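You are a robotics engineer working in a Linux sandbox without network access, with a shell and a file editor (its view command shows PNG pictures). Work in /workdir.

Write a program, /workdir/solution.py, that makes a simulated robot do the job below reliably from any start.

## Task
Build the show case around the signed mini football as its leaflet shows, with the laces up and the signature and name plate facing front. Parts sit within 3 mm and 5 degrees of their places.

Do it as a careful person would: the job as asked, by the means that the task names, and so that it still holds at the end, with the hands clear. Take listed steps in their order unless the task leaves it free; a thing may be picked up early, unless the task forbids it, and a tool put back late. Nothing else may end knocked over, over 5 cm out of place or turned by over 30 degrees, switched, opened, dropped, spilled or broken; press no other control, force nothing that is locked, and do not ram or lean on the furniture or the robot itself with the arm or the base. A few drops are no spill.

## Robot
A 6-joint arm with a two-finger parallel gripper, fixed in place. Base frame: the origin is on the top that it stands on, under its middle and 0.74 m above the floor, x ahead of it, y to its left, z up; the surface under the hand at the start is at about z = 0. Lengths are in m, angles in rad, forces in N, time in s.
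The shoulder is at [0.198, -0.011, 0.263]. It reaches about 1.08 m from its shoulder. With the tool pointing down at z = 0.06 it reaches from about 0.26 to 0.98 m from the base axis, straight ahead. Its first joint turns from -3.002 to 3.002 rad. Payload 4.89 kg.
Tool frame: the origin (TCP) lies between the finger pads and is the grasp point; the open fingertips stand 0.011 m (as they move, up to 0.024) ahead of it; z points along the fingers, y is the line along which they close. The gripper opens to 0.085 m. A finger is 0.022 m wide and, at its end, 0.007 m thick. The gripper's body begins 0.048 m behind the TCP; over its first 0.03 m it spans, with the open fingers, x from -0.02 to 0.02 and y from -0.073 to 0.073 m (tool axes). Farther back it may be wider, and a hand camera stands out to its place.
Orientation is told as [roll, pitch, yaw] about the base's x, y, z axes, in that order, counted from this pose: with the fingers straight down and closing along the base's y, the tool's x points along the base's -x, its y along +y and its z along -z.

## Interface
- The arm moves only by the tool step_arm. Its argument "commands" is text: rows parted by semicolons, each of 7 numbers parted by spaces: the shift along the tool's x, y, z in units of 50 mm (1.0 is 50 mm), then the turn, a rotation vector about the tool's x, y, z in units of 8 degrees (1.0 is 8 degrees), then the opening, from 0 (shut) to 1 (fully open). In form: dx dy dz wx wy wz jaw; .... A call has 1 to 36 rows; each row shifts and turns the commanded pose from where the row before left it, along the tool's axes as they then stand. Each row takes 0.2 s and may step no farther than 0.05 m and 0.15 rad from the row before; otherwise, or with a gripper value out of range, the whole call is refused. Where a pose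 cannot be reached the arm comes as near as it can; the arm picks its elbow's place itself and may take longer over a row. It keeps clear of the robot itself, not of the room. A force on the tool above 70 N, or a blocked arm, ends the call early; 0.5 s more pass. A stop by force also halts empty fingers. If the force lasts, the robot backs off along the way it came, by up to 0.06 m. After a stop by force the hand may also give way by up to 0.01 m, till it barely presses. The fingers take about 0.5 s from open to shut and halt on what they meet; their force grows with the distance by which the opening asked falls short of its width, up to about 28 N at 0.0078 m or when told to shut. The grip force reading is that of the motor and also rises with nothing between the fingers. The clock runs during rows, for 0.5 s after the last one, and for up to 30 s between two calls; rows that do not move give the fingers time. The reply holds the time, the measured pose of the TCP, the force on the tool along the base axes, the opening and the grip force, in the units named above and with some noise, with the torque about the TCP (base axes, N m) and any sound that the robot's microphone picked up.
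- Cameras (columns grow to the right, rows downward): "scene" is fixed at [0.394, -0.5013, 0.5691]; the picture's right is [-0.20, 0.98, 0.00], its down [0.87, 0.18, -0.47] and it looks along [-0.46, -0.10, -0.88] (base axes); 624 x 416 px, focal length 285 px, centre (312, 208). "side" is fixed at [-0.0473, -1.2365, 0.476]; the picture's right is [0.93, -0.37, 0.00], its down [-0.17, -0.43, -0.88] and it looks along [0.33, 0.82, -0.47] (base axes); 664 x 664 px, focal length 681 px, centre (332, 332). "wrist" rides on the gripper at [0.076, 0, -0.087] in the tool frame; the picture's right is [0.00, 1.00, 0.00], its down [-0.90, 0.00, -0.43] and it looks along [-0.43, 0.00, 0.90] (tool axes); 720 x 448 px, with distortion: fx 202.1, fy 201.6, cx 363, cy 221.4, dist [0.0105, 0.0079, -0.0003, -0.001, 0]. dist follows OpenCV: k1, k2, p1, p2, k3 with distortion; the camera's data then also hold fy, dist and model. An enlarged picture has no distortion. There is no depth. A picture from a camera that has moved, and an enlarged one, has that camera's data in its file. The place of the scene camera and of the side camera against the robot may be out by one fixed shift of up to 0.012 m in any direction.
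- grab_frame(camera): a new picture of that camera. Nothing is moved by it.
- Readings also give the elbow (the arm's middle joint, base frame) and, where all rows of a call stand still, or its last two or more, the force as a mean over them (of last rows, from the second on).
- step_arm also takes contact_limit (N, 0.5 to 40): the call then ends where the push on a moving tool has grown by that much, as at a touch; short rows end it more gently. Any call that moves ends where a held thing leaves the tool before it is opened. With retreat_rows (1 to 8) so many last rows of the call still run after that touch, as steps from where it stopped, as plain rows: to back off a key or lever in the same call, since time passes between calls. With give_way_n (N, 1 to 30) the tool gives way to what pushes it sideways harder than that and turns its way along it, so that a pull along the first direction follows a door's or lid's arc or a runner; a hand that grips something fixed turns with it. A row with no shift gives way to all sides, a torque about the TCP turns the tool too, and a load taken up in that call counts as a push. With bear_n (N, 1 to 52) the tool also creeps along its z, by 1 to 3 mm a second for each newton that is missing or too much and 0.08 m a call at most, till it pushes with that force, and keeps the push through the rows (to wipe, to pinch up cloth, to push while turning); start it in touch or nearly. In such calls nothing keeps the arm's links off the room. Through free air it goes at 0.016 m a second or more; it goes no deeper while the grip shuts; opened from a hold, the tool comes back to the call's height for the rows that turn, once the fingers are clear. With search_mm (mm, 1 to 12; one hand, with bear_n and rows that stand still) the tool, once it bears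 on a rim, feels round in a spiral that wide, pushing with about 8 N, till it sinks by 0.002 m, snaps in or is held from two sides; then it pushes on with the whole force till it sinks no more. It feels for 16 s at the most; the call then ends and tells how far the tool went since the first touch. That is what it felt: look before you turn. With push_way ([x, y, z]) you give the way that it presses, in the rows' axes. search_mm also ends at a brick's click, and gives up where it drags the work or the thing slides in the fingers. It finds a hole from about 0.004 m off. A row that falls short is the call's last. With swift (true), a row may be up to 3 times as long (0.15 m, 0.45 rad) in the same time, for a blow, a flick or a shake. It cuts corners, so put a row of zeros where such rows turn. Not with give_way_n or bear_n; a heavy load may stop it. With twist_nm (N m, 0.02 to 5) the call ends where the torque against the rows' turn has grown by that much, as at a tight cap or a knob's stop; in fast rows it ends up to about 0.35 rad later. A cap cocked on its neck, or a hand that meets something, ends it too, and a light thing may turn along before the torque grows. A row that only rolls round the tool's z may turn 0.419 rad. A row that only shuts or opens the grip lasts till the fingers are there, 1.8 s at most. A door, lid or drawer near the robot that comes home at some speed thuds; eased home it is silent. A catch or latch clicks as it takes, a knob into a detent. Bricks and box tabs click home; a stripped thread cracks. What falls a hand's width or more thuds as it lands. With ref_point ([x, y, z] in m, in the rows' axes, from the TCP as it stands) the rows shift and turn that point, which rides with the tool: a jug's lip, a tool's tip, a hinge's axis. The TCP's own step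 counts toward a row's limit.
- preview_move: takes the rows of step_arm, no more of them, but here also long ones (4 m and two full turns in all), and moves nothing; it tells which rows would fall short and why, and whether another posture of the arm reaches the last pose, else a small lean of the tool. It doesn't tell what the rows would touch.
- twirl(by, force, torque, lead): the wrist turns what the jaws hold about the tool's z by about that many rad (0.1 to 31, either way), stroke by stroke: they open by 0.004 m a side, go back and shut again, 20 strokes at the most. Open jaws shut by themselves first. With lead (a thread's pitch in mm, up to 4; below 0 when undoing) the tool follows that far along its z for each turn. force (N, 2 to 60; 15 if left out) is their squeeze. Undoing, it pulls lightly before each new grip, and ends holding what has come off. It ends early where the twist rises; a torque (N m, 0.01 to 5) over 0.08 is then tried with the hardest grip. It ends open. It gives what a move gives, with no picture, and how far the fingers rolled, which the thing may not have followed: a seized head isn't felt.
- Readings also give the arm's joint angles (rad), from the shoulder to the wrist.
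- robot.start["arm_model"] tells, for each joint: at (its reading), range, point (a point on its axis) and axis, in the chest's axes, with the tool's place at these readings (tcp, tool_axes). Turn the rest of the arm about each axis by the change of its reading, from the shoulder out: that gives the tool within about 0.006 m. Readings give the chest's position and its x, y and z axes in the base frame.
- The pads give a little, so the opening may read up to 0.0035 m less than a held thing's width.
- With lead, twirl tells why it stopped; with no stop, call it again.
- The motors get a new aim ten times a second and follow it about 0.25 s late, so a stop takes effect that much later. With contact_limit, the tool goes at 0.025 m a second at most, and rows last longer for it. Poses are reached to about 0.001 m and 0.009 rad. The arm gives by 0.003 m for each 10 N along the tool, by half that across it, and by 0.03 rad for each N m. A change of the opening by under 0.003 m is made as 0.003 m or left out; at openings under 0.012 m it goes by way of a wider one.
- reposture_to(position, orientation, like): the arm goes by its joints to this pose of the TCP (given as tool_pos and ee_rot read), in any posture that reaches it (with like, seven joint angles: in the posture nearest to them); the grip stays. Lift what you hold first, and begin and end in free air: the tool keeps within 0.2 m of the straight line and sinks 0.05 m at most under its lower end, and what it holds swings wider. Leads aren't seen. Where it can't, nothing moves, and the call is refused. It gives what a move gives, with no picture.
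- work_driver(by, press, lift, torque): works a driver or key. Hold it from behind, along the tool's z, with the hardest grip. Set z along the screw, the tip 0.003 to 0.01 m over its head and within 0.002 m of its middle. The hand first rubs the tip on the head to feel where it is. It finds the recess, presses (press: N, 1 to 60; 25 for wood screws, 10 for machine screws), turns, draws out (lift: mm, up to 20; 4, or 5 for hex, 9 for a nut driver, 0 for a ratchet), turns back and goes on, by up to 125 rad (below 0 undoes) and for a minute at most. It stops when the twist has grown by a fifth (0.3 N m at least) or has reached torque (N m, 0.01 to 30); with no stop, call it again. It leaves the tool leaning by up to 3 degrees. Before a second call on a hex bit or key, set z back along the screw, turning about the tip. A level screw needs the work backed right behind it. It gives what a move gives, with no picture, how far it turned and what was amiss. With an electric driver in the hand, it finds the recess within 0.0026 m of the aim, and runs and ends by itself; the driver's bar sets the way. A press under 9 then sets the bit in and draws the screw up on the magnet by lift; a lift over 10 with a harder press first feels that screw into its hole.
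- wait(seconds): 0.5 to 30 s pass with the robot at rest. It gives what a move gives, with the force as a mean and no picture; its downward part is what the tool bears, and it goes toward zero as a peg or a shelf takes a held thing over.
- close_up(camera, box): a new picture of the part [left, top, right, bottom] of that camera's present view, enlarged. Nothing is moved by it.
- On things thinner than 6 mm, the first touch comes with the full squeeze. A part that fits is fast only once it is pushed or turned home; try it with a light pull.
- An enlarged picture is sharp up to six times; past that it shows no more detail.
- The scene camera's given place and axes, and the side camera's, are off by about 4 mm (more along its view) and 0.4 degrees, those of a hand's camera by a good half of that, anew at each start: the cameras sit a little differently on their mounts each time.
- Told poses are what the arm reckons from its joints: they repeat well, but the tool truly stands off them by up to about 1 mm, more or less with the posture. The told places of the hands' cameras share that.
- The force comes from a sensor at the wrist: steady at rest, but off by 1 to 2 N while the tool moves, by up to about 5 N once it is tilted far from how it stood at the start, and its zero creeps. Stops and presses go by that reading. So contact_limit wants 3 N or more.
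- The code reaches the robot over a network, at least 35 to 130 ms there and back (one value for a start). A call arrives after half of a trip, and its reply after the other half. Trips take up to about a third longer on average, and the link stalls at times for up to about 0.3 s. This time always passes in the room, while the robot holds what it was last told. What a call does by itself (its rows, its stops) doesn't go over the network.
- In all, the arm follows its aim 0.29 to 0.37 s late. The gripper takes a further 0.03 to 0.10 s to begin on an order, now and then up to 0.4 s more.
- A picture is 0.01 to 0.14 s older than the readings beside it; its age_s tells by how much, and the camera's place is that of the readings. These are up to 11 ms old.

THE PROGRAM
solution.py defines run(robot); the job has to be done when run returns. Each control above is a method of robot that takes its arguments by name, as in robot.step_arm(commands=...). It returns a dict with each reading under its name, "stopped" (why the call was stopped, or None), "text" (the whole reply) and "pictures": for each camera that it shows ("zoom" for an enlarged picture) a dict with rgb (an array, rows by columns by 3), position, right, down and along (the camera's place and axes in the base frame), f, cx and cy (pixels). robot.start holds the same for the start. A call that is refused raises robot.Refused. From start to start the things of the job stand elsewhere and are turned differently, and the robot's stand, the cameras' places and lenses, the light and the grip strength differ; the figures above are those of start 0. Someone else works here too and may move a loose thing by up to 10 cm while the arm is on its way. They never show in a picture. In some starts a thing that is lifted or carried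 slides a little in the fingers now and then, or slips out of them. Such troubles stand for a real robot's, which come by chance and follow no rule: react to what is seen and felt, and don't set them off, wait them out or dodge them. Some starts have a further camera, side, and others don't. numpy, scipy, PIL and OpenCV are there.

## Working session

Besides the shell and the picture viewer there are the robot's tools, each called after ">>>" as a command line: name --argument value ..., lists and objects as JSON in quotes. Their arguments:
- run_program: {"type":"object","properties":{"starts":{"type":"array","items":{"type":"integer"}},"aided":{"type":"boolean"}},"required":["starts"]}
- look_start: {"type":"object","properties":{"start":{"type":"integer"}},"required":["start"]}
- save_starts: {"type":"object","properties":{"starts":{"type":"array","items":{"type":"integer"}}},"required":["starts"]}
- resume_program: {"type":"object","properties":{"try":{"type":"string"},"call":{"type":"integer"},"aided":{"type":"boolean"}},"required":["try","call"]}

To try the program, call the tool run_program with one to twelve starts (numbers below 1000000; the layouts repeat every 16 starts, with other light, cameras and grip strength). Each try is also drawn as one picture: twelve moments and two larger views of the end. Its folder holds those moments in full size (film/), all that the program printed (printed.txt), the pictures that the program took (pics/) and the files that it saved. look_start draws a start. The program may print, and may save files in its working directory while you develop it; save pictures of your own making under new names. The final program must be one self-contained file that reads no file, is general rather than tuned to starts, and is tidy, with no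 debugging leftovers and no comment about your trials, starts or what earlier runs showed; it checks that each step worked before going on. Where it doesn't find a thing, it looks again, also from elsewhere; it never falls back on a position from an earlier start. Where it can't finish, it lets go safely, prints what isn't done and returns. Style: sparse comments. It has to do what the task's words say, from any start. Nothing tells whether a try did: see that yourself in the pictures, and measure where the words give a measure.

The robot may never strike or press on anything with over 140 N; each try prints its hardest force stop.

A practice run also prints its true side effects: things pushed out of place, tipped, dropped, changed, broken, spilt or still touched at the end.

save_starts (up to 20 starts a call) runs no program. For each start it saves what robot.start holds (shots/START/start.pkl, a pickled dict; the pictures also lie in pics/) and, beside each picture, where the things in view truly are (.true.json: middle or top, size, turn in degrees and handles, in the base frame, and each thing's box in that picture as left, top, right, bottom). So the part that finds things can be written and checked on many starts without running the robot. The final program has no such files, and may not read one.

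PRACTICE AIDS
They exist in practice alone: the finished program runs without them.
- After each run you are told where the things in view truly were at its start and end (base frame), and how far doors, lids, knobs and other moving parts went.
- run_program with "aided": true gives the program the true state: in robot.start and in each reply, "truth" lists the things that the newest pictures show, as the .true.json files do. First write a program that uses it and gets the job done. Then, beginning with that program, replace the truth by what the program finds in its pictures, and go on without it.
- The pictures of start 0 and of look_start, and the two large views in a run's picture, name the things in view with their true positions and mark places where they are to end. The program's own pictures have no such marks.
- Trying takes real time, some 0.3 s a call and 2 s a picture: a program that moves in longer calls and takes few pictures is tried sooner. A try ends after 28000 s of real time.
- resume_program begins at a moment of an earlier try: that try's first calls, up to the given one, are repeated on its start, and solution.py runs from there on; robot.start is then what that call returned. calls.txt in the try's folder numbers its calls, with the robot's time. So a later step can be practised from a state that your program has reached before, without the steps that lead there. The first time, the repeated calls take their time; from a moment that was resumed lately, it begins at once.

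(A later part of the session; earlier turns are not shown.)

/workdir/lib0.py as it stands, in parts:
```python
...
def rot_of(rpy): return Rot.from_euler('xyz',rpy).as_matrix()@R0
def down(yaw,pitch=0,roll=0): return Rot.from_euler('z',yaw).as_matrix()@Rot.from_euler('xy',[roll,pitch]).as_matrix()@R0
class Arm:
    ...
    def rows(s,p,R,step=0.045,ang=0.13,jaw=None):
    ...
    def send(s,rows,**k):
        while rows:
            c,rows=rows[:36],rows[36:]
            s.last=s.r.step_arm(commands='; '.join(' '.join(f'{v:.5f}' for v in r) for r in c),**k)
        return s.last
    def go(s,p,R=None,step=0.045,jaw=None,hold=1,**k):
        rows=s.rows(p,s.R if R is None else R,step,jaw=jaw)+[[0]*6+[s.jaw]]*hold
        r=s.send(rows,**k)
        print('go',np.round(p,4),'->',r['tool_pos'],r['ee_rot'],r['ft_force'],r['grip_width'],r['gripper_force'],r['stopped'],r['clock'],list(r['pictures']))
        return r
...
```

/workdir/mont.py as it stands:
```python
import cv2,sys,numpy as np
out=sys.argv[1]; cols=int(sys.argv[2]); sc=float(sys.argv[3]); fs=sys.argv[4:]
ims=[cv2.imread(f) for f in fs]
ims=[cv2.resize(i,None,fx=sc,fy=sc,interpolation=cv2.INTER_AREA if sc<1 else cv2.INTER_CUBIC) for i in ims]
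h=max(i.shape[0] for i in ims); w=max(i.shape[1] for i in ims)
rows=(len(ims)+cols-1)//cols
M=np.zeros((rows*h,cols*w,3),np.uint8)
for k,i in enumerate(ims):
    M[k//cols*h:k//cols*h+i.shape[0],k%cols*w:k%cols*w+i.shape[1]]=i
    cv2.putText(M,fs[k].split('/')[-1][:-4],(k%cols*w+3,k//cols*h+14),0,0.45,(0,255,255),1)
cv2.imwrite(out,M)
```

```bash
cd /workdir; cat lib0.py > solution.py; cat >> solution.py <<'E'
def run(robot):
    a=Arm(robot)
    p=np.array([0.25,-0.5,0.15]); Y=-0.7
    a.go(p,down(Y),hold=3)
    Z=[[0]*6+[1]]
    def rec(tag):
        l=a.last; e=Rot.from_matrix(rot_of(l['ee_rot'])@a.R.T).as_rotvec(); d=np.array(l['tool_pos'])-a.p
        print(tag,np.round(d*1e3,1),'tool',np.round(a.R.T@d*1e3,1),np.round(e*1e3).astype(int),round(l['clock'],1))
    def repo(q,y):
        a.last=robot.reposture_to(position=[float(v) for v in q],orientation=[0,0,y],like=a.last['joint angles']); a.p=np.array(q); a.R=down(y)
    rng=np.random.default_rng(1)
    for i in range(8):
        repo(p+rng.uniform(-1,1,3)*(0.0005 if i>3 else 0.01),Y+rng.uniform(-.004,.004)); rec('repo')
        if i%4==3:
            a.send(Z*2); rec('   hold')
            a.send(a.rows(a.p+[0,0,-.005],a.R)); rec('   down')
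    print(a.last['text'])
    for i in range(14):
        a.send(a.rows(a.p+[0.0002,0,0],a.R)+Z); rec('x+')
    for i in range(8):
        a.send(a.rows(a.p+[0.0003,0,0],a.R)+Z,contact_limit=4); rec('x+cl')
    for i in range(8):
        a.send(a.rows(a.p+[0.0003,0,0],a.R)+Z,give_way_n=10); rec('x+gw')
    for i in range(8):
        a.send(a.rows(a.p+[0.0003,0,0],a.R)+Z,swift=True); rec('x+sw')
E
```

```text
(no output)
```

>>> run_program --starts '[0]'

```text
start 0: the program ran to its end; ended at 59 s after 51 calls; force stops 0; side effects: none; picture: runs/007_start0/film.png
truly, at the start (base frame, m): show case base middle [0.204, -0.512, 0.011], turned -91.0 degrees; ball cradle middle [0.234, -0.335, 0.017], turned -105.0 degrees; signed mini football middle [0.367, -0.329, 0.035], turned -90.0 degrees; grooved post middle [0.225, -0.785, 0.054], turned -90.0 degrees; grooved post middle [0.225, -0.847, 0.054], turned -90.0 degrees; grooved post middle [0.325, -0.785, 0.054], turned -90.0 degrees; grooved post middle [0.325, -0.847, 0.054], turned -90.0 degrees; long clear pane middle [0.364, -0.683, 0.046], turned -90.0 degrees; short clear pane middle [0.19, -0.683, 0.046], turned -90.0 degrees; short clear pane middle [0.306, -0.683, 0.046], turned -90.0 degrees; long clear pane middle [0.248, -0.683, 0.046], turned -90.0 degrees; show case lid middle [0.243, -0.203, 0.025], turned -90.0 degrees; name plate middle [0.365, -0.194, 0.022], turned -90.0 degrees; pane board middle [0.275, -0.745, 0.012], turned -90.0 degrees; leaflet middle [0.55, -0.51, 0.133], turned -95.0 degrees
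truly, at the end (base frame, m): show case base middle [0.204, -0.512, 0.011], turned -91.0 degrees; ball cradle middle [0.234, -0.335, 0.017], turned -105.0 degrees; signed mini football middle [0.367, -0.329, 0.035], turned -90.0 degrees; grooved post middle [0.225, -0.785, 0.054], turned -90.0 degrees; grooved post middle [0.225, -0.847, 0.054], turned -90.0 degrees; grooved post middle [0.325, -0.785, 0.054], turned -90.0 degrees; grooved post middle [0.325, -0.847, 0.054], turned -90.0 degrees; long clear pane middle [0.364, -0.683, 0.046], turned -90.0 degrees; short clear pane middle [0.19, -0.683, 0.046], turned -90.0 degrees; short clear pane middle [0.306, -0.683, 0.046], turned -90.0 degrees; long clear pane middle [0.248, -0.683, 0.046], turned -90.0 degrees; show case lid middle [0.243, -0.203, 0.025], turned -90.0 degrees; name plate middle [0.365, -0.194, 0.022], turned -90.0 degrees; pane board middle [0.275, -0.745, 0.012], turned -90.0 degrees; football board middle [0.295, -0.254, 0.009], turned -90.0 degrees; leaflet middle [0.55, -0.51, 0.133], turned -95.0 degrees
nt angles: [-1.461, 0.337, 0.0, 2.019, 2.356, 1.569, -0.759]
elbow: [0.082, -0.139, 0.6639]
joints allow a turn about the tool's z of: [3.665, -2.269]
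chest position: [-0.0001, 0.0, 0.2631]
chest axes: [[1.0, 0.0, 0.0], [0.0, 1.0, 0.0], [0.0, 0.0, 1.0]]
x+ [ 0.3 -0.3  0.4] tool [-0.4  0.  -0.4] [-1 -2  1] 15.8
x+ [ 0.1 -0.3  0.4] tool [-0.3 -0.1 -0.4] [-1 -2  1] 17.0
x+ [-0.1 -0.3  0.3] tool [-0.1 -0.2 -0.3] [-1 -2  1] 18.2
x+ [-0.3 -0.3  0.4] tool [ 0.  -0.4 -0.4] [-1 -2  1] 19.4
x+ [-0.5 -0.3  0.3] tool [ 0.2 -0.5 -0.3] [-1 -2  1] 20.5
x+ [0.2 0.  0.2] tool [-0.2  0.2 -0.2] [-1 -2  1] 21.7
x+ [-0.1  0.   0.2] tool [ 0.1 -0.  -0.2] [-1 -2  1] 22.8
x+ [-0.2  0.   0.2] tool [ 0.1 -0.1 -0.2] [-1 -2  1] 24.0
x+ [-0.4  0.   0.2] tool [ 0.3 -0.2 -0.2] [-1 -2  1] 25.2
x+ [-0.6  0.   0.2] tool [ 0.4 -0.3 -0.2] [-1 -2  1] 26.3
x+ [ 0.5 -0.9  0.3] tool [-1.  -0.3 -0.3] [-1 -2  1] 27.5
x+ [ 0.2 -0.9  0.3] tool [-0.7 -0.5 -0.3] [-1 -2  1] 28.6
x+ [ 0.  -0.9  0.3] tool [-0.6 -0.6 -0.3] [-1 -2  1] 29.8
x+ [-0.2 -0.9  0.3] tool [-0.4 -0.8 -0.3] [-1 -2  1] 31.0
x+cl [ 0.5 -0.7 -0. ] tool [-0.8 -0.2  0. ] [-1 -2  1] 32.1
x+cl [ 0.2 -0.7  0.1] tool [-0.6 -0.4 -0.1] [-1 -2  1] 33.3
x+cl [-0.1 -0.7  0.1] tool [-0.4 -0.6 -0.1] [-1 -2  1] 34.4
x+cl [-0.4 -0.7  0.1] tool [-0.2 -0.7 -0.1] [-1 -2  1] 35.6
x+cl [ 0.3 -0.4  0.1] tool [-0.5 -0.1 -0.1] [-1 -2  1] 36.8
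x+cl [ 0.  -0.4  0.1] tool [-0.3 -0.3 -0.1] [-1 -2  1] 37.9
x+cl [-0.3 -0.4  0.1] tool [-0.  -0.5 -0.1] [-1 -2  1] 39.1
x+cl [ 0.4 -0.1 -0. ] tool [-0.4  0.2  0. ] [-1 -2  1] 40.2
x+gw [ 0.1 -0.1 -0. ] tool [-0.2  0.   0. ] [-1 -2  1] 41.4
x+gw [-0.2 -0.1 -0. ] tool [ 0.1 -0.2  0. ] [-1 -2  1] 42.6
x+gw [-0.5 -0.1 -0. ] tool [ 0.3 -0.4  0. ] [-1 -2  1] 43.7
x+gw [ 0.3 -0.2  0.3] tool [-0.4  0.1 -0.3] [-1 -2  1] 44.9
x+gw [-0.1 -0.2  0.3] tool [-0.1 -0.2 -0.3] [-1 -2  1] 46.0
x+gw [-0.3 -0.2  0.3] tool [ 0.1 -0.3 -0.3] [-1 -2  1] 47.2
x+gw [-0.6 -0.2  0.3] tool [ 0.3 -0.5 -0.3] [-1 -2  1] 48.4
x+gw [0.  0.1 0.1] tool [ 0.1  0.1 -0.1] [-1 -2  1] 49.5
x+sw [-0.4  0.1  0.1] tool [ 0.4 -0.1 -0.1] [-1 -2  1] 50.7
x+sw [-0.7  0.1  0.1] tool [ 0.6 -0.3 -0.1] [-1 -2  1] 51.9
x+sw [ 0.1 -0.5 -0.1] tool [-0.4 -0.3  0.1] [-1 -2  1] 53.0
x+sw [-0.2 -0.5 -0.1] tool [-0.2 -0.5  0.1] [-1 -2  1] 54.2
x+sw [-0.5 -0.5 -0.1] tool [ 0.  -0.7  0.1] [-1 -2  1] 55.3
x+sw [ 0.  -0.5 -0.1] tool [-0.3 -0.3  0.1] [-1 -2  1] 56.5
x+sw [-0.4 -0.5 -0. ] tool [-0.  -0.6  0. ] [-1 -2  1] 57.7
x+sw [-0.6 -0.5 -0. ] tool [ 0.1 -0.7  0. ] [-1 -2  1] 58.8
```

```bash
cd /workdir; head -16 runs/007_start0/printed.txt
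```

```text
go [ 0.25 -0.5   0.15] -> [0.2499, -0.4996, 0.15] [0.0, -0.002, -0.702] [0.2, -0.5, 0.1] 0.0852 0.0 None 2.5 []
repo [-0.2 -0.2  0.1] tool [ 0.  -0.3 -0.1] [-1 -2 -6] 3.5
repo [ 0.4  0.3 -0.3] tool [-0.1  0.5  0.3] [-1 -2 -1] 4.5
repo [ 0.  -0.2  0.4] tool [-0.1 -0.1 -0.4] [ 0  0 -2] 5.5
repo [0.2 0.  0.2] tool [-0.1  0.2 -0.2] [-1 -2 -2] 6.5
   hold [0.2 0.  0.3] tool [-0.1  0.2 -0.3] [-1 -2 -2] 7.7
   down [0.2 0.  0.1] tool [-0.1  0.2 -0.1] [-1 -2 -2] 8.7
repo [-0.4 -0.1 -0.2] tool [ 0.3 -0.4  0.2] [-1 -2  0] 9.7
repo [ 0.   0.3 -0.6] tool [0.2 0.3 0.6] [-1 -2 -6] 10.6
repo [-0.3 -0.2  0.3] tool [ 0.1 -0.3 -0.3] [-1 -2  0] 11.6
repo [ 0.5 -0.5  0.3] tool [-0.7 -0.  -0.3] [-1 -2  1] 12.6
   hold [ 0.5 -0.5  0.3] tool [-0.7 -0.  -0.3] [-1 -2  1] 13.7
   down [ 0.5 -0.3  0.2] tool [-0.6  0.1 -0.2] [0 0 1] 14.7
clock: 14.7
tool_pos: [0.2502, -0.4998, 0.1452]
ee_rot: [0.0, 0.0, -0.702]
```

```bash
cd /workdir; python3 mont.py pics/m.png 3 0.8 v4/04* v4/20* v4/22* v4/26* v4/29* v4/32* v4/33* v4/36* v4/38*
```

```text
(no output)
```

View /workdir/pics/m.png

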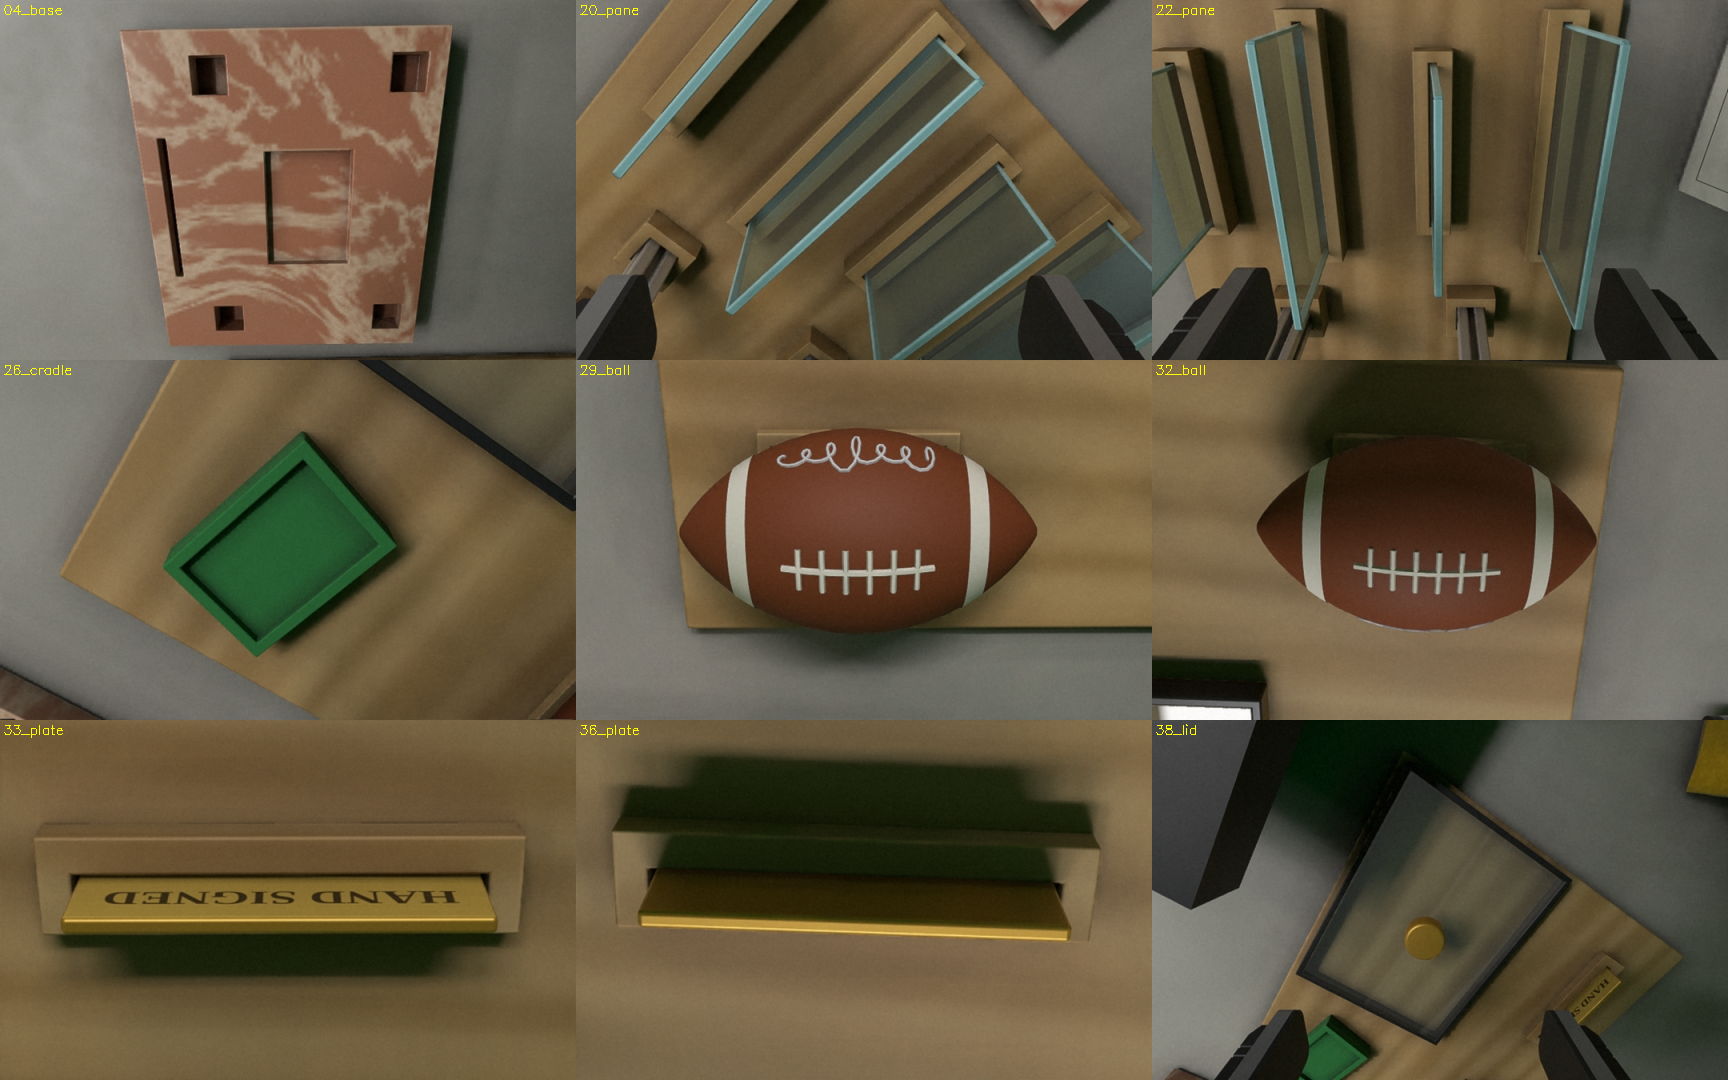

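```bash
cd /workdir; cat > meas.py <<'E'
import numpy as np, cv2, pickle
from scipy.spatial.transform import Rotation as Rot
from scipy.optimize import least_squares
def pose(p=(0,0,0),rv=(0,0,0)):
    T=np.eye(4); T[:3,:3]=Rot.from_rotvec(rv).as_matrix(); T[:3,3]=p; return T
def camT(c):
    M=np.c_[c['right'],c['down'],c['along']]; u,_,v=np.linalg.svd(M)
    T=np.eye(4); T[:3,:3]=u@v; T[:3,3]=c['position']; return T
def proj(c,T,P,fs=1):
    d=(P-T[:3,3])@T[:3,:3]
    return np.stack([c['cx']+fs*c['f']*d[...,0]/d[...,2],c['cy']+fs*c['f']*d[...,1]/d[...,2]],-1)
def ortho(c,T,O,half,res,z=0):
    xs=np.arange(-half[0],half[0]+1e-9,res); ys=np.arange(half[1],-half[1]-1e-9,-res)
    X,Y=np.meshgrid(xs,ys); P=np.stack([X,Y,0*X+z],-1)@O[:3,:3].T+O[:3,3]
    uv=proj(c,T,P).astype(np.float32)
    return cv2.remap(c['rgb'],uv[...,0],uv[...,1],cv2.INTER_CUBIC)
def rect(cx,cy,hx,hy,z,hole=False,trim=0.0015,step=0.004):
    out=[]
    for n,(h,l) in (((1,0),(hx,hy)),((-1,0),(hx,hy)),((0,1),(hy,hx)),((0,-1),(hy,hx))):
        n=np.array([*n,0.]); t=np.array([-n[1],n[0],0])
        out.append((np.array([cx,cy,z])+n*h,t,l,-n if hole else n))
    return out
def profile(c,uv,tn,half_len,rng):
    nn=np.array([-tn[1],tn[0]]); s=np.arange(-rng,rng+.01,0.25); a=np.linspace(-half_len,half_len,max(3,int(half_len*2)))
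    Q=(uv+s[:,None,None]*nn+a[None,:,None]*tn).astype(np.float32)
    if Q.min()<1 or Q[...,0].max()>718 or Q[...,1].max()>448: return None
    v=cv2.remap(c['rgb'].astype(np.float32),Q[...,0],Q[...,1],cv2.INTER_CUBIC).mean(1)
    from scipy.ndimage import gaussian_filter1d
    g=np.linalg.norm(gaussian_filter1d(v,2.5,axis=0,order=1),axis=1)*4
    k=g[2:-2].argmax()+2
    d=0.5*(g[k-1]-g[k+1])/(g[k-1]-2*g[k]+g[k+1]-1e-9)
    return uv+nn*(s[k]+np.clip(d,-1,1)*.25),nn,g[k]
E
python3 -c "
from meas import *
L=pickle.load(open('runs/004_start0/log.pkl','rb'))
O=pose([.204,-.512,.022],[0,0,np.radians(-91)])
ims=[ortho(L[i]['pic'],camT(L[i]['pic']),O,(.09,.09),.00025) for i in (0,6)]
for im in ims:
    for k in range(0,721,40): im[k,::4]=255; im[::4,k]=255
cv2.imwrite('pics/m.png',np.hstack(ims)[...,::-1])
"
```

```text
(no output)
```

View /workdir/pics/m.png

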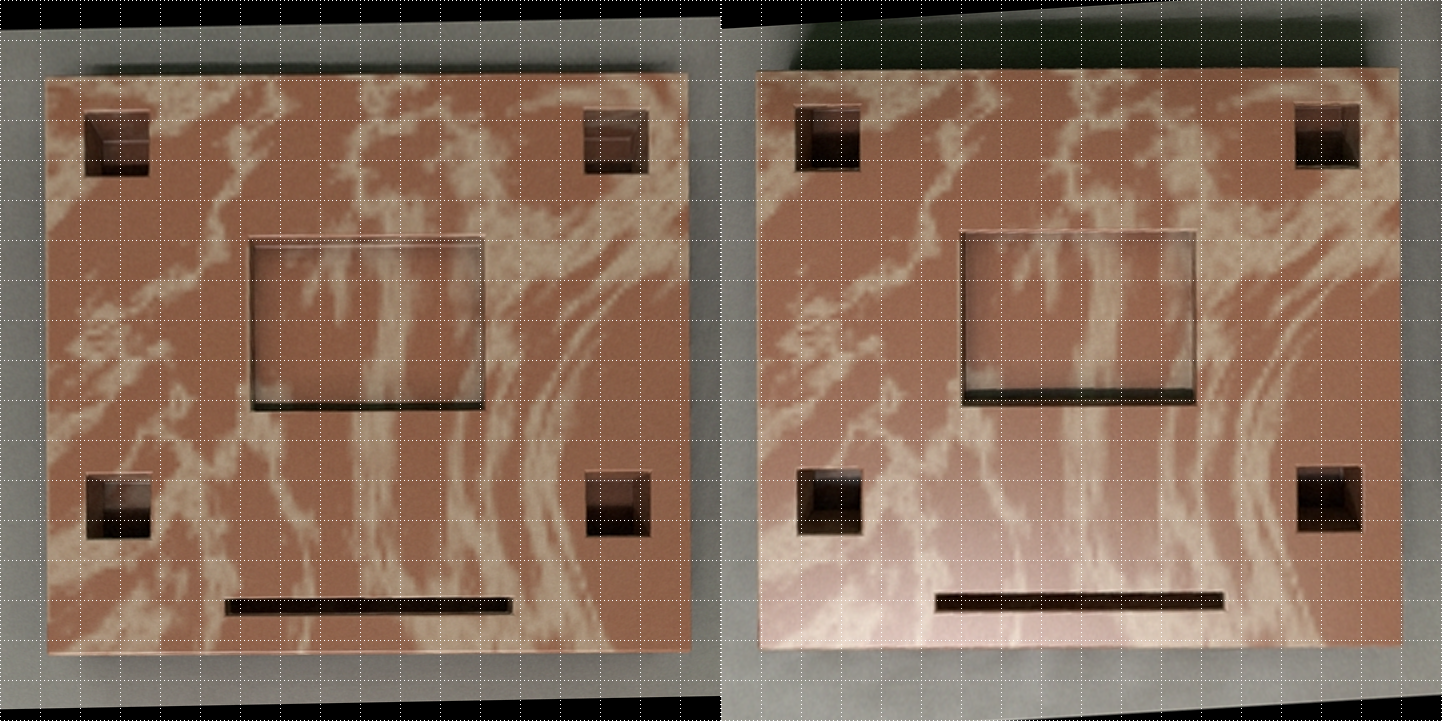

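```bash
cd /workdir; cat > meas_base.py <<'E'
from meas import *
L=pickle.load(open('runs/004_start0/log.pkl','rb'))
V=[l['pic'] for l in L[:11]]
names='sx sy cy sock rx ry lx ly ly0 W H'.split()
g0=np.array([62.1,45,9.6,8.1,29.1,21.5,35.7,2.1,-60.4,80,72])*1e-3
def model(g):
    sx,sy,cy,so,rx,ry,lx,ly,ly0,W,H=g; W=0.08
    E=rect(0,0,W,H,0)
    for i in(-1,1):
        for j in(-1,1): E+=rect(i*sx,cy+j*sy,so,so,0,True)
    E+=rect(0,cy,rx,ry,0,True)+rect(0,ly0,lx,ly,0,True)
    return E
def unpack(x): return pose(x[:3],x[3:6]),pose([.204+x[6],-.512+x[7],.022],[0,0,np.radians(-91)+x[8]])@pose(rv=[x[21],x[22],0]),g0+x[9:20],1+x[20]
def pts(g,O,r=0.0004,cam=None):
    P=[];Tn=[];S=[];I=[];N=[]
    for k,(m,t,l,n) in enumerate(model(g)):
        for u in (np.linspace(-.8,.8,10) if k<4 or l>.02 else np.linspace(-.45,.45,2) if l>.005 else [0]):
            P.append(m+t*l*u); Tn.append(t); N.append(n); I.append(k); S.append(min(l*.4,.003))
    P,Tn,N=np.array(P)@O[:3,:3].T+O[:3,3],np.array(Tn)@O[:3,:3].T,np.array(N)@O[:3,:3].T
    return P,Tn,N,np.array(I),np.array(S)
x=np.zeros(23); x[0]=-.0015
def silh(P,Tn,N,cam,r):
    up=np.array([0,0,1.]); v=cam-P; v/=np.linalg.norm(v,axis=1)[:,None]
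    sil=(v*N).sum(1)<0
    m=np.cross(Tn,v); m/=np.linalg.norm(m,axis=1)[:,None]; m*=np.sign((m*(N+up)).sum(1))[:,None]
    return np.where(sil[:,None],P-r*(N+up)+r*m,P),sil
import sys
r=float(sys.argv[1])*1e-3
for it,rng in enumerate((.003,.002,.001,.0007,.0006)):
    D,O,g,fs=unpack(x); obs=[]
    P,Tn,N,I,S=pts(g,O)
    for vi,c in enumerate(V):
        T=camT(c)@D; Q,sil=silh(P,Tn,N,T[:3,3],r); uv=proj(c,T,Q,fs); d=(proj(c,T,Q+Tn*1e-3,fs)-uv)*1e3
        for k in range(len(P)):
            s=np.linalg.norm(d[k]); pr=profile(c,uv[k],d[k]/s,S[k]*s,max(2,rng*s))
            if pr and pr[2]>6: obs.append((vi,k,*pr[0],*pr[1],s,sil[k]))
    obs=np.array(obs); vi=obs[:,0].astype(int); ki=obs[:,1].astype(int)
    def res(x,raw=False):
        D,O,g,fs=unpack(x); P,Tn,N,I,S=pts(g,O); out=np.zeros(len(obs))
        for j,c in enumerate(V):
            T=camT(c)@D; m=vi==j; Q,_=silh(P,Tn,N,T[:3,3],r)
            out[m]=((proj(c,T,Q[ki[m]],fs)-obs[m,2:4])*obs[m,4:6]).sum(1)/obs[m,6]
        if raw: return out*1e3
        return np.r_[out*1e4*np.where(obs[:,7],1,.3),x[:3]/.003,x[3:6]/.004,x[9:20]/(.001 if it>1 else 1e-5),x[20]/.002,x[21:]/.002]
    s=least_squares(res,x,loss='cauchy',f_scale=max(1,rng*2e3),x_scale=1e-3); x=s.x
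e=res(x,True)
print('D',np.round(x[:6]*1e3,2),'pose',np.round(x[6:9]*1e3,2),'fs',x[20],'tilt',x[21:]*1e3)
print(dict(zip(names,np.round((g0+x[9:20])*1e3,2).tolist())))
print('sd',np.round(np.sqrt(np.diag(np.linalg.inv(s.jac.T@s.jac)))*1e3,2))
for j in range(len(V)):
    m=(vi==j)&(obs[:,7]>0); n=(vi==j)&(obs[:,7]==0); print(j,m.sum(),np.round(np.median(abs(e[m])),3),n.sum(),np.round(np.median(abs(e[n])),3))
E
python3 meas_base.py 0.4; python3 meas_base.py 0 | head -2
```

```text
D [ 1.22 -0.17  1.44 -2.19  0.21 -0.27] pose [-0.06 -0.59  5.28] fs 0.0023344197172074066 tilt [-0.71382993 -0.90574449]
{'sx': 62.04, 'sy': 45.07, 'cy': 9.78, 'sock': 7.95, 'rx': 29.26, 'ry': 21.47, 'lx': 35.72, 'ly': 2.16, 'ly0': -60.38, 'W': 80.0, 'H': 71.98}
sd [0.15 0.15 0.32 0.65 0.75 1.19 0.02 0.01 1.3  0.02 0.02 0.02 0.02 0.02
 0.02 0.05 0.02 0.03 1.   0.02 1.49 0.55 0.47]
0 76 0.071 58 0.083
1 83 0.104 51 0.226
2 76 0.072 58 0.052
3 83 0.094 51 0.125
4 73 0.117 61 0.207
5 87 0.075 47 0.121
6 72 0.159 62 0.135
7 87 0.136 47 0.143
8 77 0.135 57 0.159
9 4 0.191 6 0.338
10 4 0.208 6 0.475
D [ 1.19 -0.09  1.31 -2.29  0.46 -0.72] pose [-0.06 -0.59  5.77] fs 0.0015407599431826516 tilt [-0.91858634 -0.87135614]
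{'sx': 62.09, 'sy': 45.1, 'cy': 9.79, 'sock': 8.0, 'rx': 29.3, 'ry': 21.53, 'lx': 35.75, 'ly': 2.19, 'ly0': -60.43, 'W': 80.0, 'H': 71.98}
```

```bash
cd /workdir; cat > mo.py <<'E'
from meas import *
L=pickle.load(open('runs/004_start0/log.pkl','rb'))
D=pose(np.array([1.22,-.17,1.44])*1e-3,np.array([-2.19,.21,-.27])*1e-3)
def og(i,p,yaw,half,res,grid=0.001,L=L,gain=1.3):
    c=dict(L[i]['pic']); c['f']*=1.002
    im=cv2.convertScaleAbs(ortho(c,camT(c)@D,pose(p,[0,0,yaw]),half,res),alpha=gain)
    n=int(round(grid/res)); h,w=im.shape[:2]
    for k in range(0,w,n): im[::(2 if (k-w//2)%(5*n)==0 else 8),k]=(0,255,255)
    for k in range(0,h,n): im[k,::(2 if (k-h//2)%(5*n)==0 else 8)]=(0,255,255)
    return im
E
python3 -c "
from mo import *
yaw=np.radians(-91)+.0053; O=pose([.20394,-.51259,.022],[0,0,yaw])
ims=[og(9,(O@[-.062,-.0352,0,1])[:3],yaw,(.01,.01),.00004),og(10,(O@[-.062,.0548,0,1])[:3],yaw,(.01,.01),.00004),og(11,[.225,-.785,.098],-np.pi/2,(.01,.01),.00004)]
cv2.imwrite('pics/m.png',np.hstack(ims)[...,::-1])
"
```

```text
(no output)
```

View /workdir/pics/m.png

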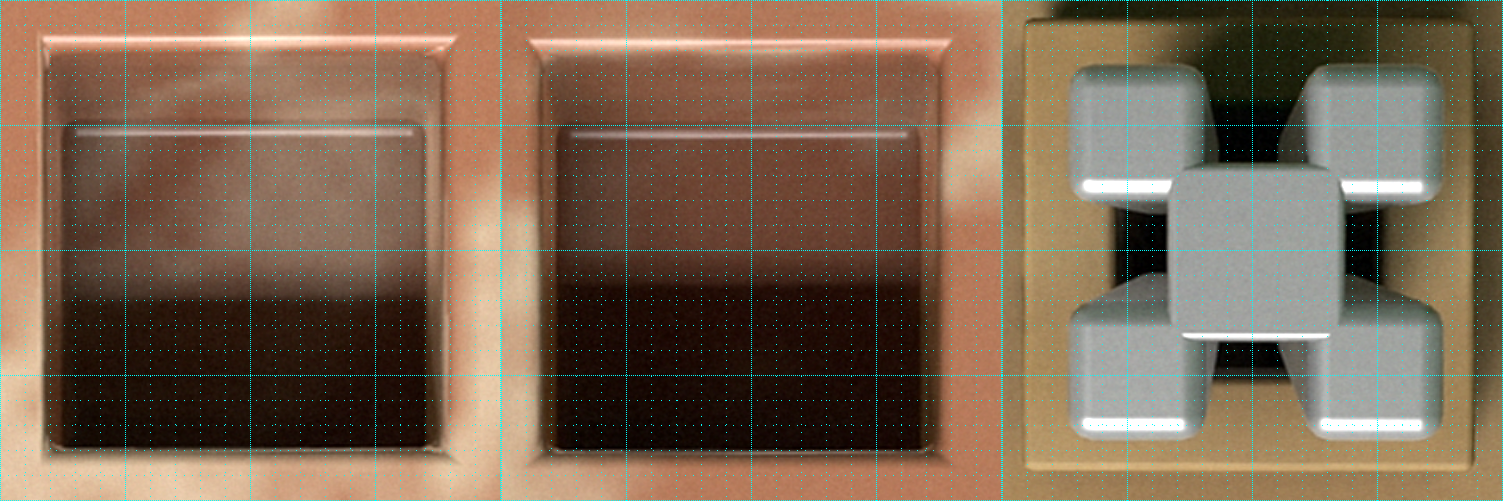

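```bash
cd /workdir; python3 -c "
from meas import *
ims=[]
for s in (0,3,6,13):
    d=pickle.load(open(f'shots/{s}/start.pkl','rb')); c=d['pictures']['scene']; print(d['arm_model']['point'][0],d['arm_model']['range'][3],d['arm_model']['tcp'],d['tool_pos'])
    im=cv2.convertScaleAbs(ortho(c,camT(c),pose([0.05,-.1,0.1]),(.35,.25),.002),alpha=2)
    for k in range(0,351,25): im[::5,k]=(0,255,255)
    for k in range(0,251,25): im[k,::5]=(0,255,255)
    cv2.circle(im,(150,75),3,(255,0,0),-1)
    ims.append(cv2.resize(im,None,fx=1.5,fy=1.5))
cv2.imwrite('pics/m.png',np.vstack([np.hstack(ims[:2]),np.hstack(ims[2:])])[...,::-1])
"
cat lib0.py > solution.py; cat >> solution.py <<'E'
def run(robot):
    a=Arm(robot)
    a.go([0.25,-0.35,0.22],down(0))
    def prev(p,R):
        sp,sR=a.p.copy(),a.R.copy()
        rows=a.rows([p[0],p[1],0.2],R)+a.rows(p,R); a.p,a.R=sp,sR
        r=robot.preview_move(commands='; '.join(' '.join(f'{v:.5f}' for v in r) for r in rows))
        print(p,len(rows),{k:v for k,v in r.items() if k not in('text','pictures')})
    for yaw in (0,-1.57,-3.1,1.2):
        prev([0.223,-0.103,0.045],down(yaw))
    for yaw in (0.35,-1.22,-2.79):
        prev([0.081,-0.232,0.028],down(yaw))
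    prev([0.223,-0.203,0.045],down(0))
    prev([0.223,-0.103,0.045],Rot.from_rotvec([0.35,0,0]).as_matrix()@down(-1.57))
    prev([0.223,-0.103,0.045],Rot.from_rotvec([0.35,0,0]).as_matrix()@down(0))
    a.go([0.12,-0.3,0.25],down(1.2))
    robot.grab_frame(camera='wrist')
    a.go([0.25,-0.25,0.25],down(0))
    robot.grab_frame(camera='wrist')
E
```

```text
[0.06, 0.0, 0.0] [0.03491, 2.86234] [0.1465, -0.5912, 0.0101] [0.1467, -0.5911, 0.2729]
[0.06, 0.0, 0.0] [0.03491, 2.86234] [-0.161, -0.7589, 0.0034] [-0.1606, -0.759, 0.2663]
[0.06, 0.0, 0.0] [0.03491, 2.86234] [0.0188, -0.517, 0.0563] [0.0188, -0.5169, 0.3192]
[0.06, 0.0, 0.0] [0.03491, 2.86234] [-0.2581, -0.7317, 0.1694] [-0.2579, -0.7318, 0.4324]
```

View /workdir/pics/m.png

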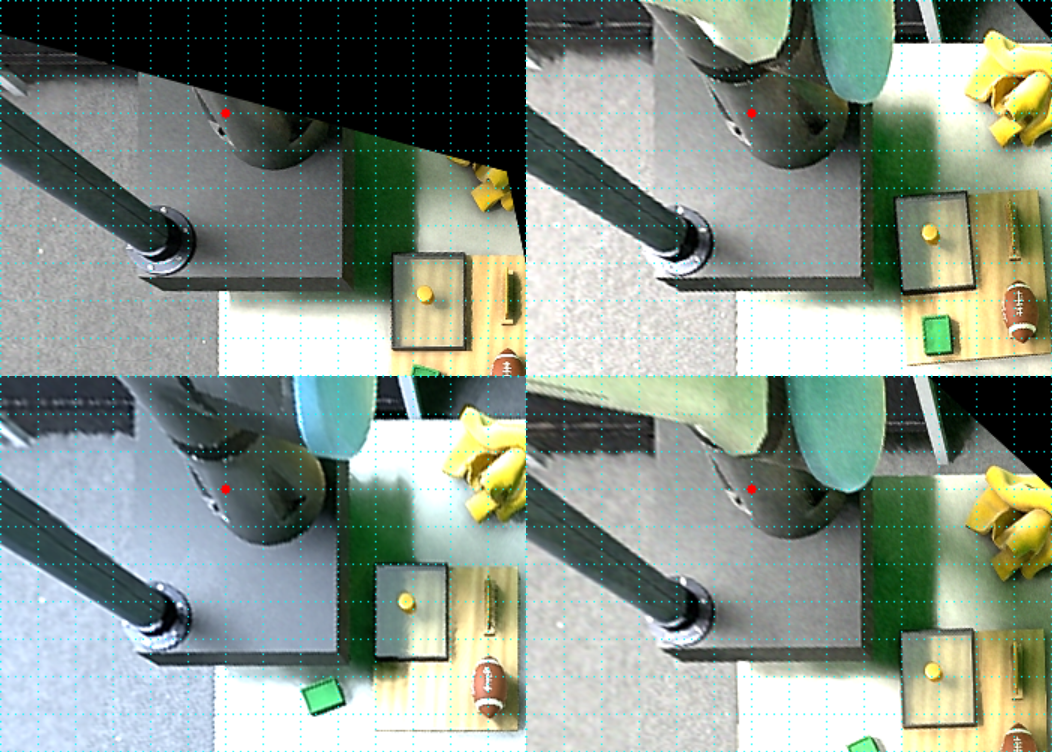

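>>> run_program --starts '[6]'

```text
start 6: the program ran to its end; ended at 9 s after 15 calls; force stops 0; side effects: none; picture: runs/008_start6/film.png
truly, at the start (base frame, m): show case base middle [0.232, -0.403, 0.011], turned -97.0 degrees; ball cradle middle [0.081, -0.232, 0.008], turned 20.0 degrees; signed mini football middle [0.347, -0.23, 0.035], turned -90.0 degrees; grooved post middle [0.225, -0.685, 0.054], turned -90.0 degrees; grooved post middle [0.225, -0.747, 0.054], turned -90.0 degrees; grooved post middle [0.325, -0.685, 0.054], turned -90.0 degrees; grooved post middle [0.325, -0.747, 0.054], turned -90.0 degrees; long clear pane middle [0.363, -0.583, 0.046], turned -90.0 degrees; short clear pane middle [0.189, -0.583, 0.046], turned -90.0 degrees; short clear pane middle [0.305, -0.583, 0.046], turned -90.0 degrees; long clear pane middle [0.247, -0.583, 0.046], turned -90.0 degrees; show case lid middle [0.223, -0.103, 0.025], turned -90.0 degrees; name plate middle [0.345, -0.095, 0.022], turned -90.0 degrees; pane board middle [0.275, -0.645, 0.012], turned -90.0 degrees
truly, at the end (base frame, m): show case base middle [0.232, -0.403, 0.011], turned -97.0 degrees; ball cradle middle [0.081, -0.232, 0.008], turned 20.0 degrees; signed mini football middle [0.347, -0.23, 0.035], turned -90.0 degrees; grooved post middle [0.225, -0.685, 0.054], turned -90.0 degrees; grooved post middle [0.225, -0.747, 0.054], turned -90.0 degrees; grooved post middle [0.325, -0.685, 0.054], turned -90.0 degrees; grooved post middle [0.325, -0.747, 0.054], turned -90.0 degrees; long clear pane middle [0.363, -0.583, 0.046], turned -90.0 degrees; short clear pane middle [0.189, -0.583, 0.046], turned -90.0 degrees; short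 clear pane middle [0.305, -0.583, 0.046], turned -90.0 degrees; long clear pane middle [0.247, -0.583, 0.046], turned -90.0 degrees; show case lid middle [0.223, -0.103, 0.025], turned -90.0 degrees; name plate middle [0.345, -0.095, 0.022], turned -90.0 degrees; football board middle [0.275, -0.155, 0.009], turned -90.0 degrees; leaflet middle [0.545, -0.333, 0.133], turned -80.0 degrees
223, -0.103, 0.045] 17 {'stopped': None, 'would fall short': "row 12, 13, 14, 15, 16, 17 (row 12: the arm would meet the robot's body; short by 0.018 m and 0.105 rad; no clear posture reaches the last pose from here; it does with the tool turned by [0.0, 0.524, 0.0] rad about the base axes)"}
[0.223, -0.103, 0.045] 28 {'stopped': None, 'would fall short': "row 22, 23, 24, 26, 27, 28 (row 22: the arm would meet the robot's body; short by 0.007 m and 0.087 rad; another posture of the arm reaches the last pose)"}
[0.223, -0.103, 0.045] 14 {'stopped': None, 'would fall short': "row 11, 12, 13, 14 (row 11: the arm would meet the robot's body; short by 0.035 m and 0.0 rad; no clear posture reaches the last pose from here; it does with the tool turned by [-0.244, 0.087, 0.0] rad about the base axes)"}
[0.081, -0.232, 0.028] 9 {'stopped': None, 'would fall short': "row 7, 8, 9 (row 7: the arm would meet the robot's body; short by 0.031 m and 0.0 rad; no clear posture reaches the last pose from here)"}
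[0.081, -0.232, 0.028] 14 {'stopped': None, 'would fall short': "row 12, 13, 14 (row 12: the arm would meet the robot's body; short by 0.031 m and 0.0 rad; no clear posture reaches the last pose from here)"}
[0.081, -0.232, 0.028] 26 {'stopped': None, 'would fall short': "row 24, 25, 26 (row 24: the arm would meet the robot's body; short by 0.031 m and 0.0 rad; no clear posture reaches the last pose from here)"}
[0.223, -0.203, 0.045] 8 {'stopped': None, 'would fall short': "row 7, 8 (row 7: the arm would meet the robot's body; short by 0.027 m and 0.0 rad; no clear posture reaches the last pose from here; it does with the tool turned by [-0.262, 0.0, 0.0] rad about the base axes)"}
[0.223, -0.103, 0.045] 17 {'stopped': None, 'would fall short': "row 14, 15, 16, 17 (row 14: the arm would meet the robot's body; short by 0.038 m and 0.0 rad; no clear posture reaches the last pose from here; it does with the tool turned by [0.0, 0.244, 0.087] rad about the base axes)"}
[0.223, -0.103, 0.045] 10 {'stopped': None, 'would fall short': "row 6, 10 (row 6: the arm would meet the robot's body; short by 0.022 m and 0.035 rad; no clear posture reaches the last pose from here; it does with the tool turned by [-0.262, 0.0, 0.0] rad about the base axes)"}
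go [ 0.12 -0.3   0.25] -> [0.1205, -0.3006, 0.2505] [-0.004, 0.0, 1.199] [0.5, -0.2, -0.1] 0.0852 0.1 None 6.2 []
go [ 0.25 -0.25  0.25] -> [0.2506, -0.2506, 0.2499] [-0.002, -0.002, 0.0] [-0.9, -0.5, -0.2] 0.0852 0.1 None 9.3 []
```

```bash
cd /workdir; cat lib0.py > solution.py; cat >> solution.py <<'E'
def run(robot):
    a=Arm(robot)
    a.go([0.25,-0.35,0.22],down(0))
    rng=np.random.default_rng(0); L=[]
    for i in range(400):
        r=rng.uniform(.17,.34); ang=rng.uniform(-1.6,-.4); z=rng.uniform(.02,.25) if i%2 else rng.uniform(.02,.06)
        p=np.array([.06+r*np.cos(ang),r*np.sin(ang),z]); yaw=rng.uniform(-3.0,1.2); lean=rng.uniform(-.6,.6)*(i%3>0)
        R=down(yaw,lean)
        rv=Rot.from_matrix(a.R.T@R).as_rotvec()
        row=list(a.R.T@(p-a.p)/.05)+list(rv/np.radians(8))+[1]
        t=time.time(); o=robot.preview_move(commands=' '.join(f'{v:.5f}' for v in row))
        L.append((p,R,yaw,lean,o['text']))
        if i<4: print(o)
    print(robot.wait(seconds=0.5)['clock'])
    pickle.dump(L,open('log.pkl','wb'))
E
```

```text
(no output)
```

>>> run_program --starts '[6]'

```text
start 6: the program ran to its end; ended at 38 s after 402 calls; force stops 0; side effects: none; picture: runs/009_start6/film.png
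truly, at the start (base frame, m): show case base middle [0.232, -0.403, 0.011], turned -97.0 degrees; ball cradle middle [0.081, -0.232, 0.008], turned 20.0 degrees; signed mini football middle [0.347, -0.23, 0.035], turned -90.0 degrees; grooved post middle [0.225, -0.685, 0.054], turned -90.0 degrees; grooved post middle [0.225, -0.747, 0.054], turned -90.0 degrees; grooved post middle [0.325, -0.685, 0.054], turned -90.0 degrees; grooved post middle [0.325, -0.747, 0.054], turned -90.0 degrees; long clear pane middle [0.363, -0.583, 0.046], turned -90.0 degrees; short clear pane middle [0.189, -0.583, 0.046], turned -90.0 degrees; short clear pane middle [0.305, -0.583, 0.046], turned -90.0 degrees; long clear pane middle [0.247, -0.583, 0.046], turned -90.0 degrees; show case lid middle [0.223, -0.103, 0.025], turned -90.0 degrees; name plate middle [0.345, -0.095, 0.022], turned -90.0 degrees; pane board middle [0.275, -0.645, 0.012], turned -90.0 degrees
truly, at the end (base frame, m): show case base middle [0.232, -0.403, 0.011], turned -97.0 degrees; ball cradle middle [0.081, -0.232, 0.008], turned 20.0 degrees; signed mini football middle [0.347, -0.23, 0.035], turned -90.0 degrees; grooved post middle [0.225, -0.685, 0.054], turned -90.0 degrees; grooved post middle [0.225, -0.747, 0.054], turned -90.0 degrees; grooved post middle [0.325, -0.685, 0.054], turned -90.0 degrees; grooved post middle [0.325, -0.747, 0.054], turned -90.0 degrees; long clear pane middle [0.363, -0.583, 0.046], turned -90.0 degrees; short clear pane middle [0.189, -0.583, 0.046], turned -90.0 degrees; short clear pane middle [0.305, -0.583, 0.046], turned -90.0 degrees; long clear pane middle [0.247, -0.583, 0.046], turned -90.0 degrees; show case lid middle [0.223, -0.103, 0.025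], turned -90.0 degrees; name plate middle [0.345, -0.095, 0.022], turned -90.0 degrees; football board middle [0.275, -0.155, 0.009], turned -90.0 degrees; leaflet middle [0.545, -0.333, 0.133], turned -80.0 degrees; pane board middle [0.275, -0.645, 0.012], turned -90.0 degrees
go [ 0.25 -0.35  0.22] -> [0.2503, -0.3505, 0.22] [-0.002, 0.002, 0.002] [-1.1, 0.0, -0.2] 0.0852 0.1 None 2.4 []
{'stopped': None, 'text': "would fall short: row 1 (row 1: the arm would meet the robot's body; short by 0.041 m and 0.489 rad; no clear posture reaches the last pose from here; it does with the tool turned by [0.506, 0.105, 0.0] rad about the base axes)", 'would fall short': "row 1 (row 1: the arm would meet the robot's body; short by 0.041 m and 0.489 rad; no clear posture reaches the last pose from here; it does with the tool turned by [0.506, 0.105, 0.0] rad about the base axes)", 'pictures': {}}
{'stopped': None, 'text': 'every row is in reach', 'every row is in reach': '', 'pictures': {}}
{'stopped': None, 'text': "would fall short: row 1 (row 1: the arm would meet the robot's body; short by 0.103 m and 1.117 rad; no clear posture reaches the last pose from here; it does with the tool turned by [-0.14, 0.506, 0.0] rad about the base axes)", 'would fall short': "row 1 (row 1: the arm would meet the robot's body; short by 0.103 m and 1.117 rad; no clear posture reaches the last pose from here; it does with the tool turned by [-0.14, 0.506, 0.0] rad about the base axes)", 'pictures': {}}
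{'stopped': None, 'text': "would fall short: row 1 (row 1: the arm would meet the robot's body; short by 0.045 m and 0.297 rad; no clear posture reaches the last pose from here; it does with the tool turned by [0.052, 0.262, 0.0] rad about the base axes)", 'would fall short': "row 1 (row 1: the arm would meet the robot's body; short by 0.045 m and 0.297 rad; no clear posture reaches the last pose from here; it does with the tool turned by [0.052, 0.262, 0.0] rad about the base axes)", 'pictures': {}}
37.7
```

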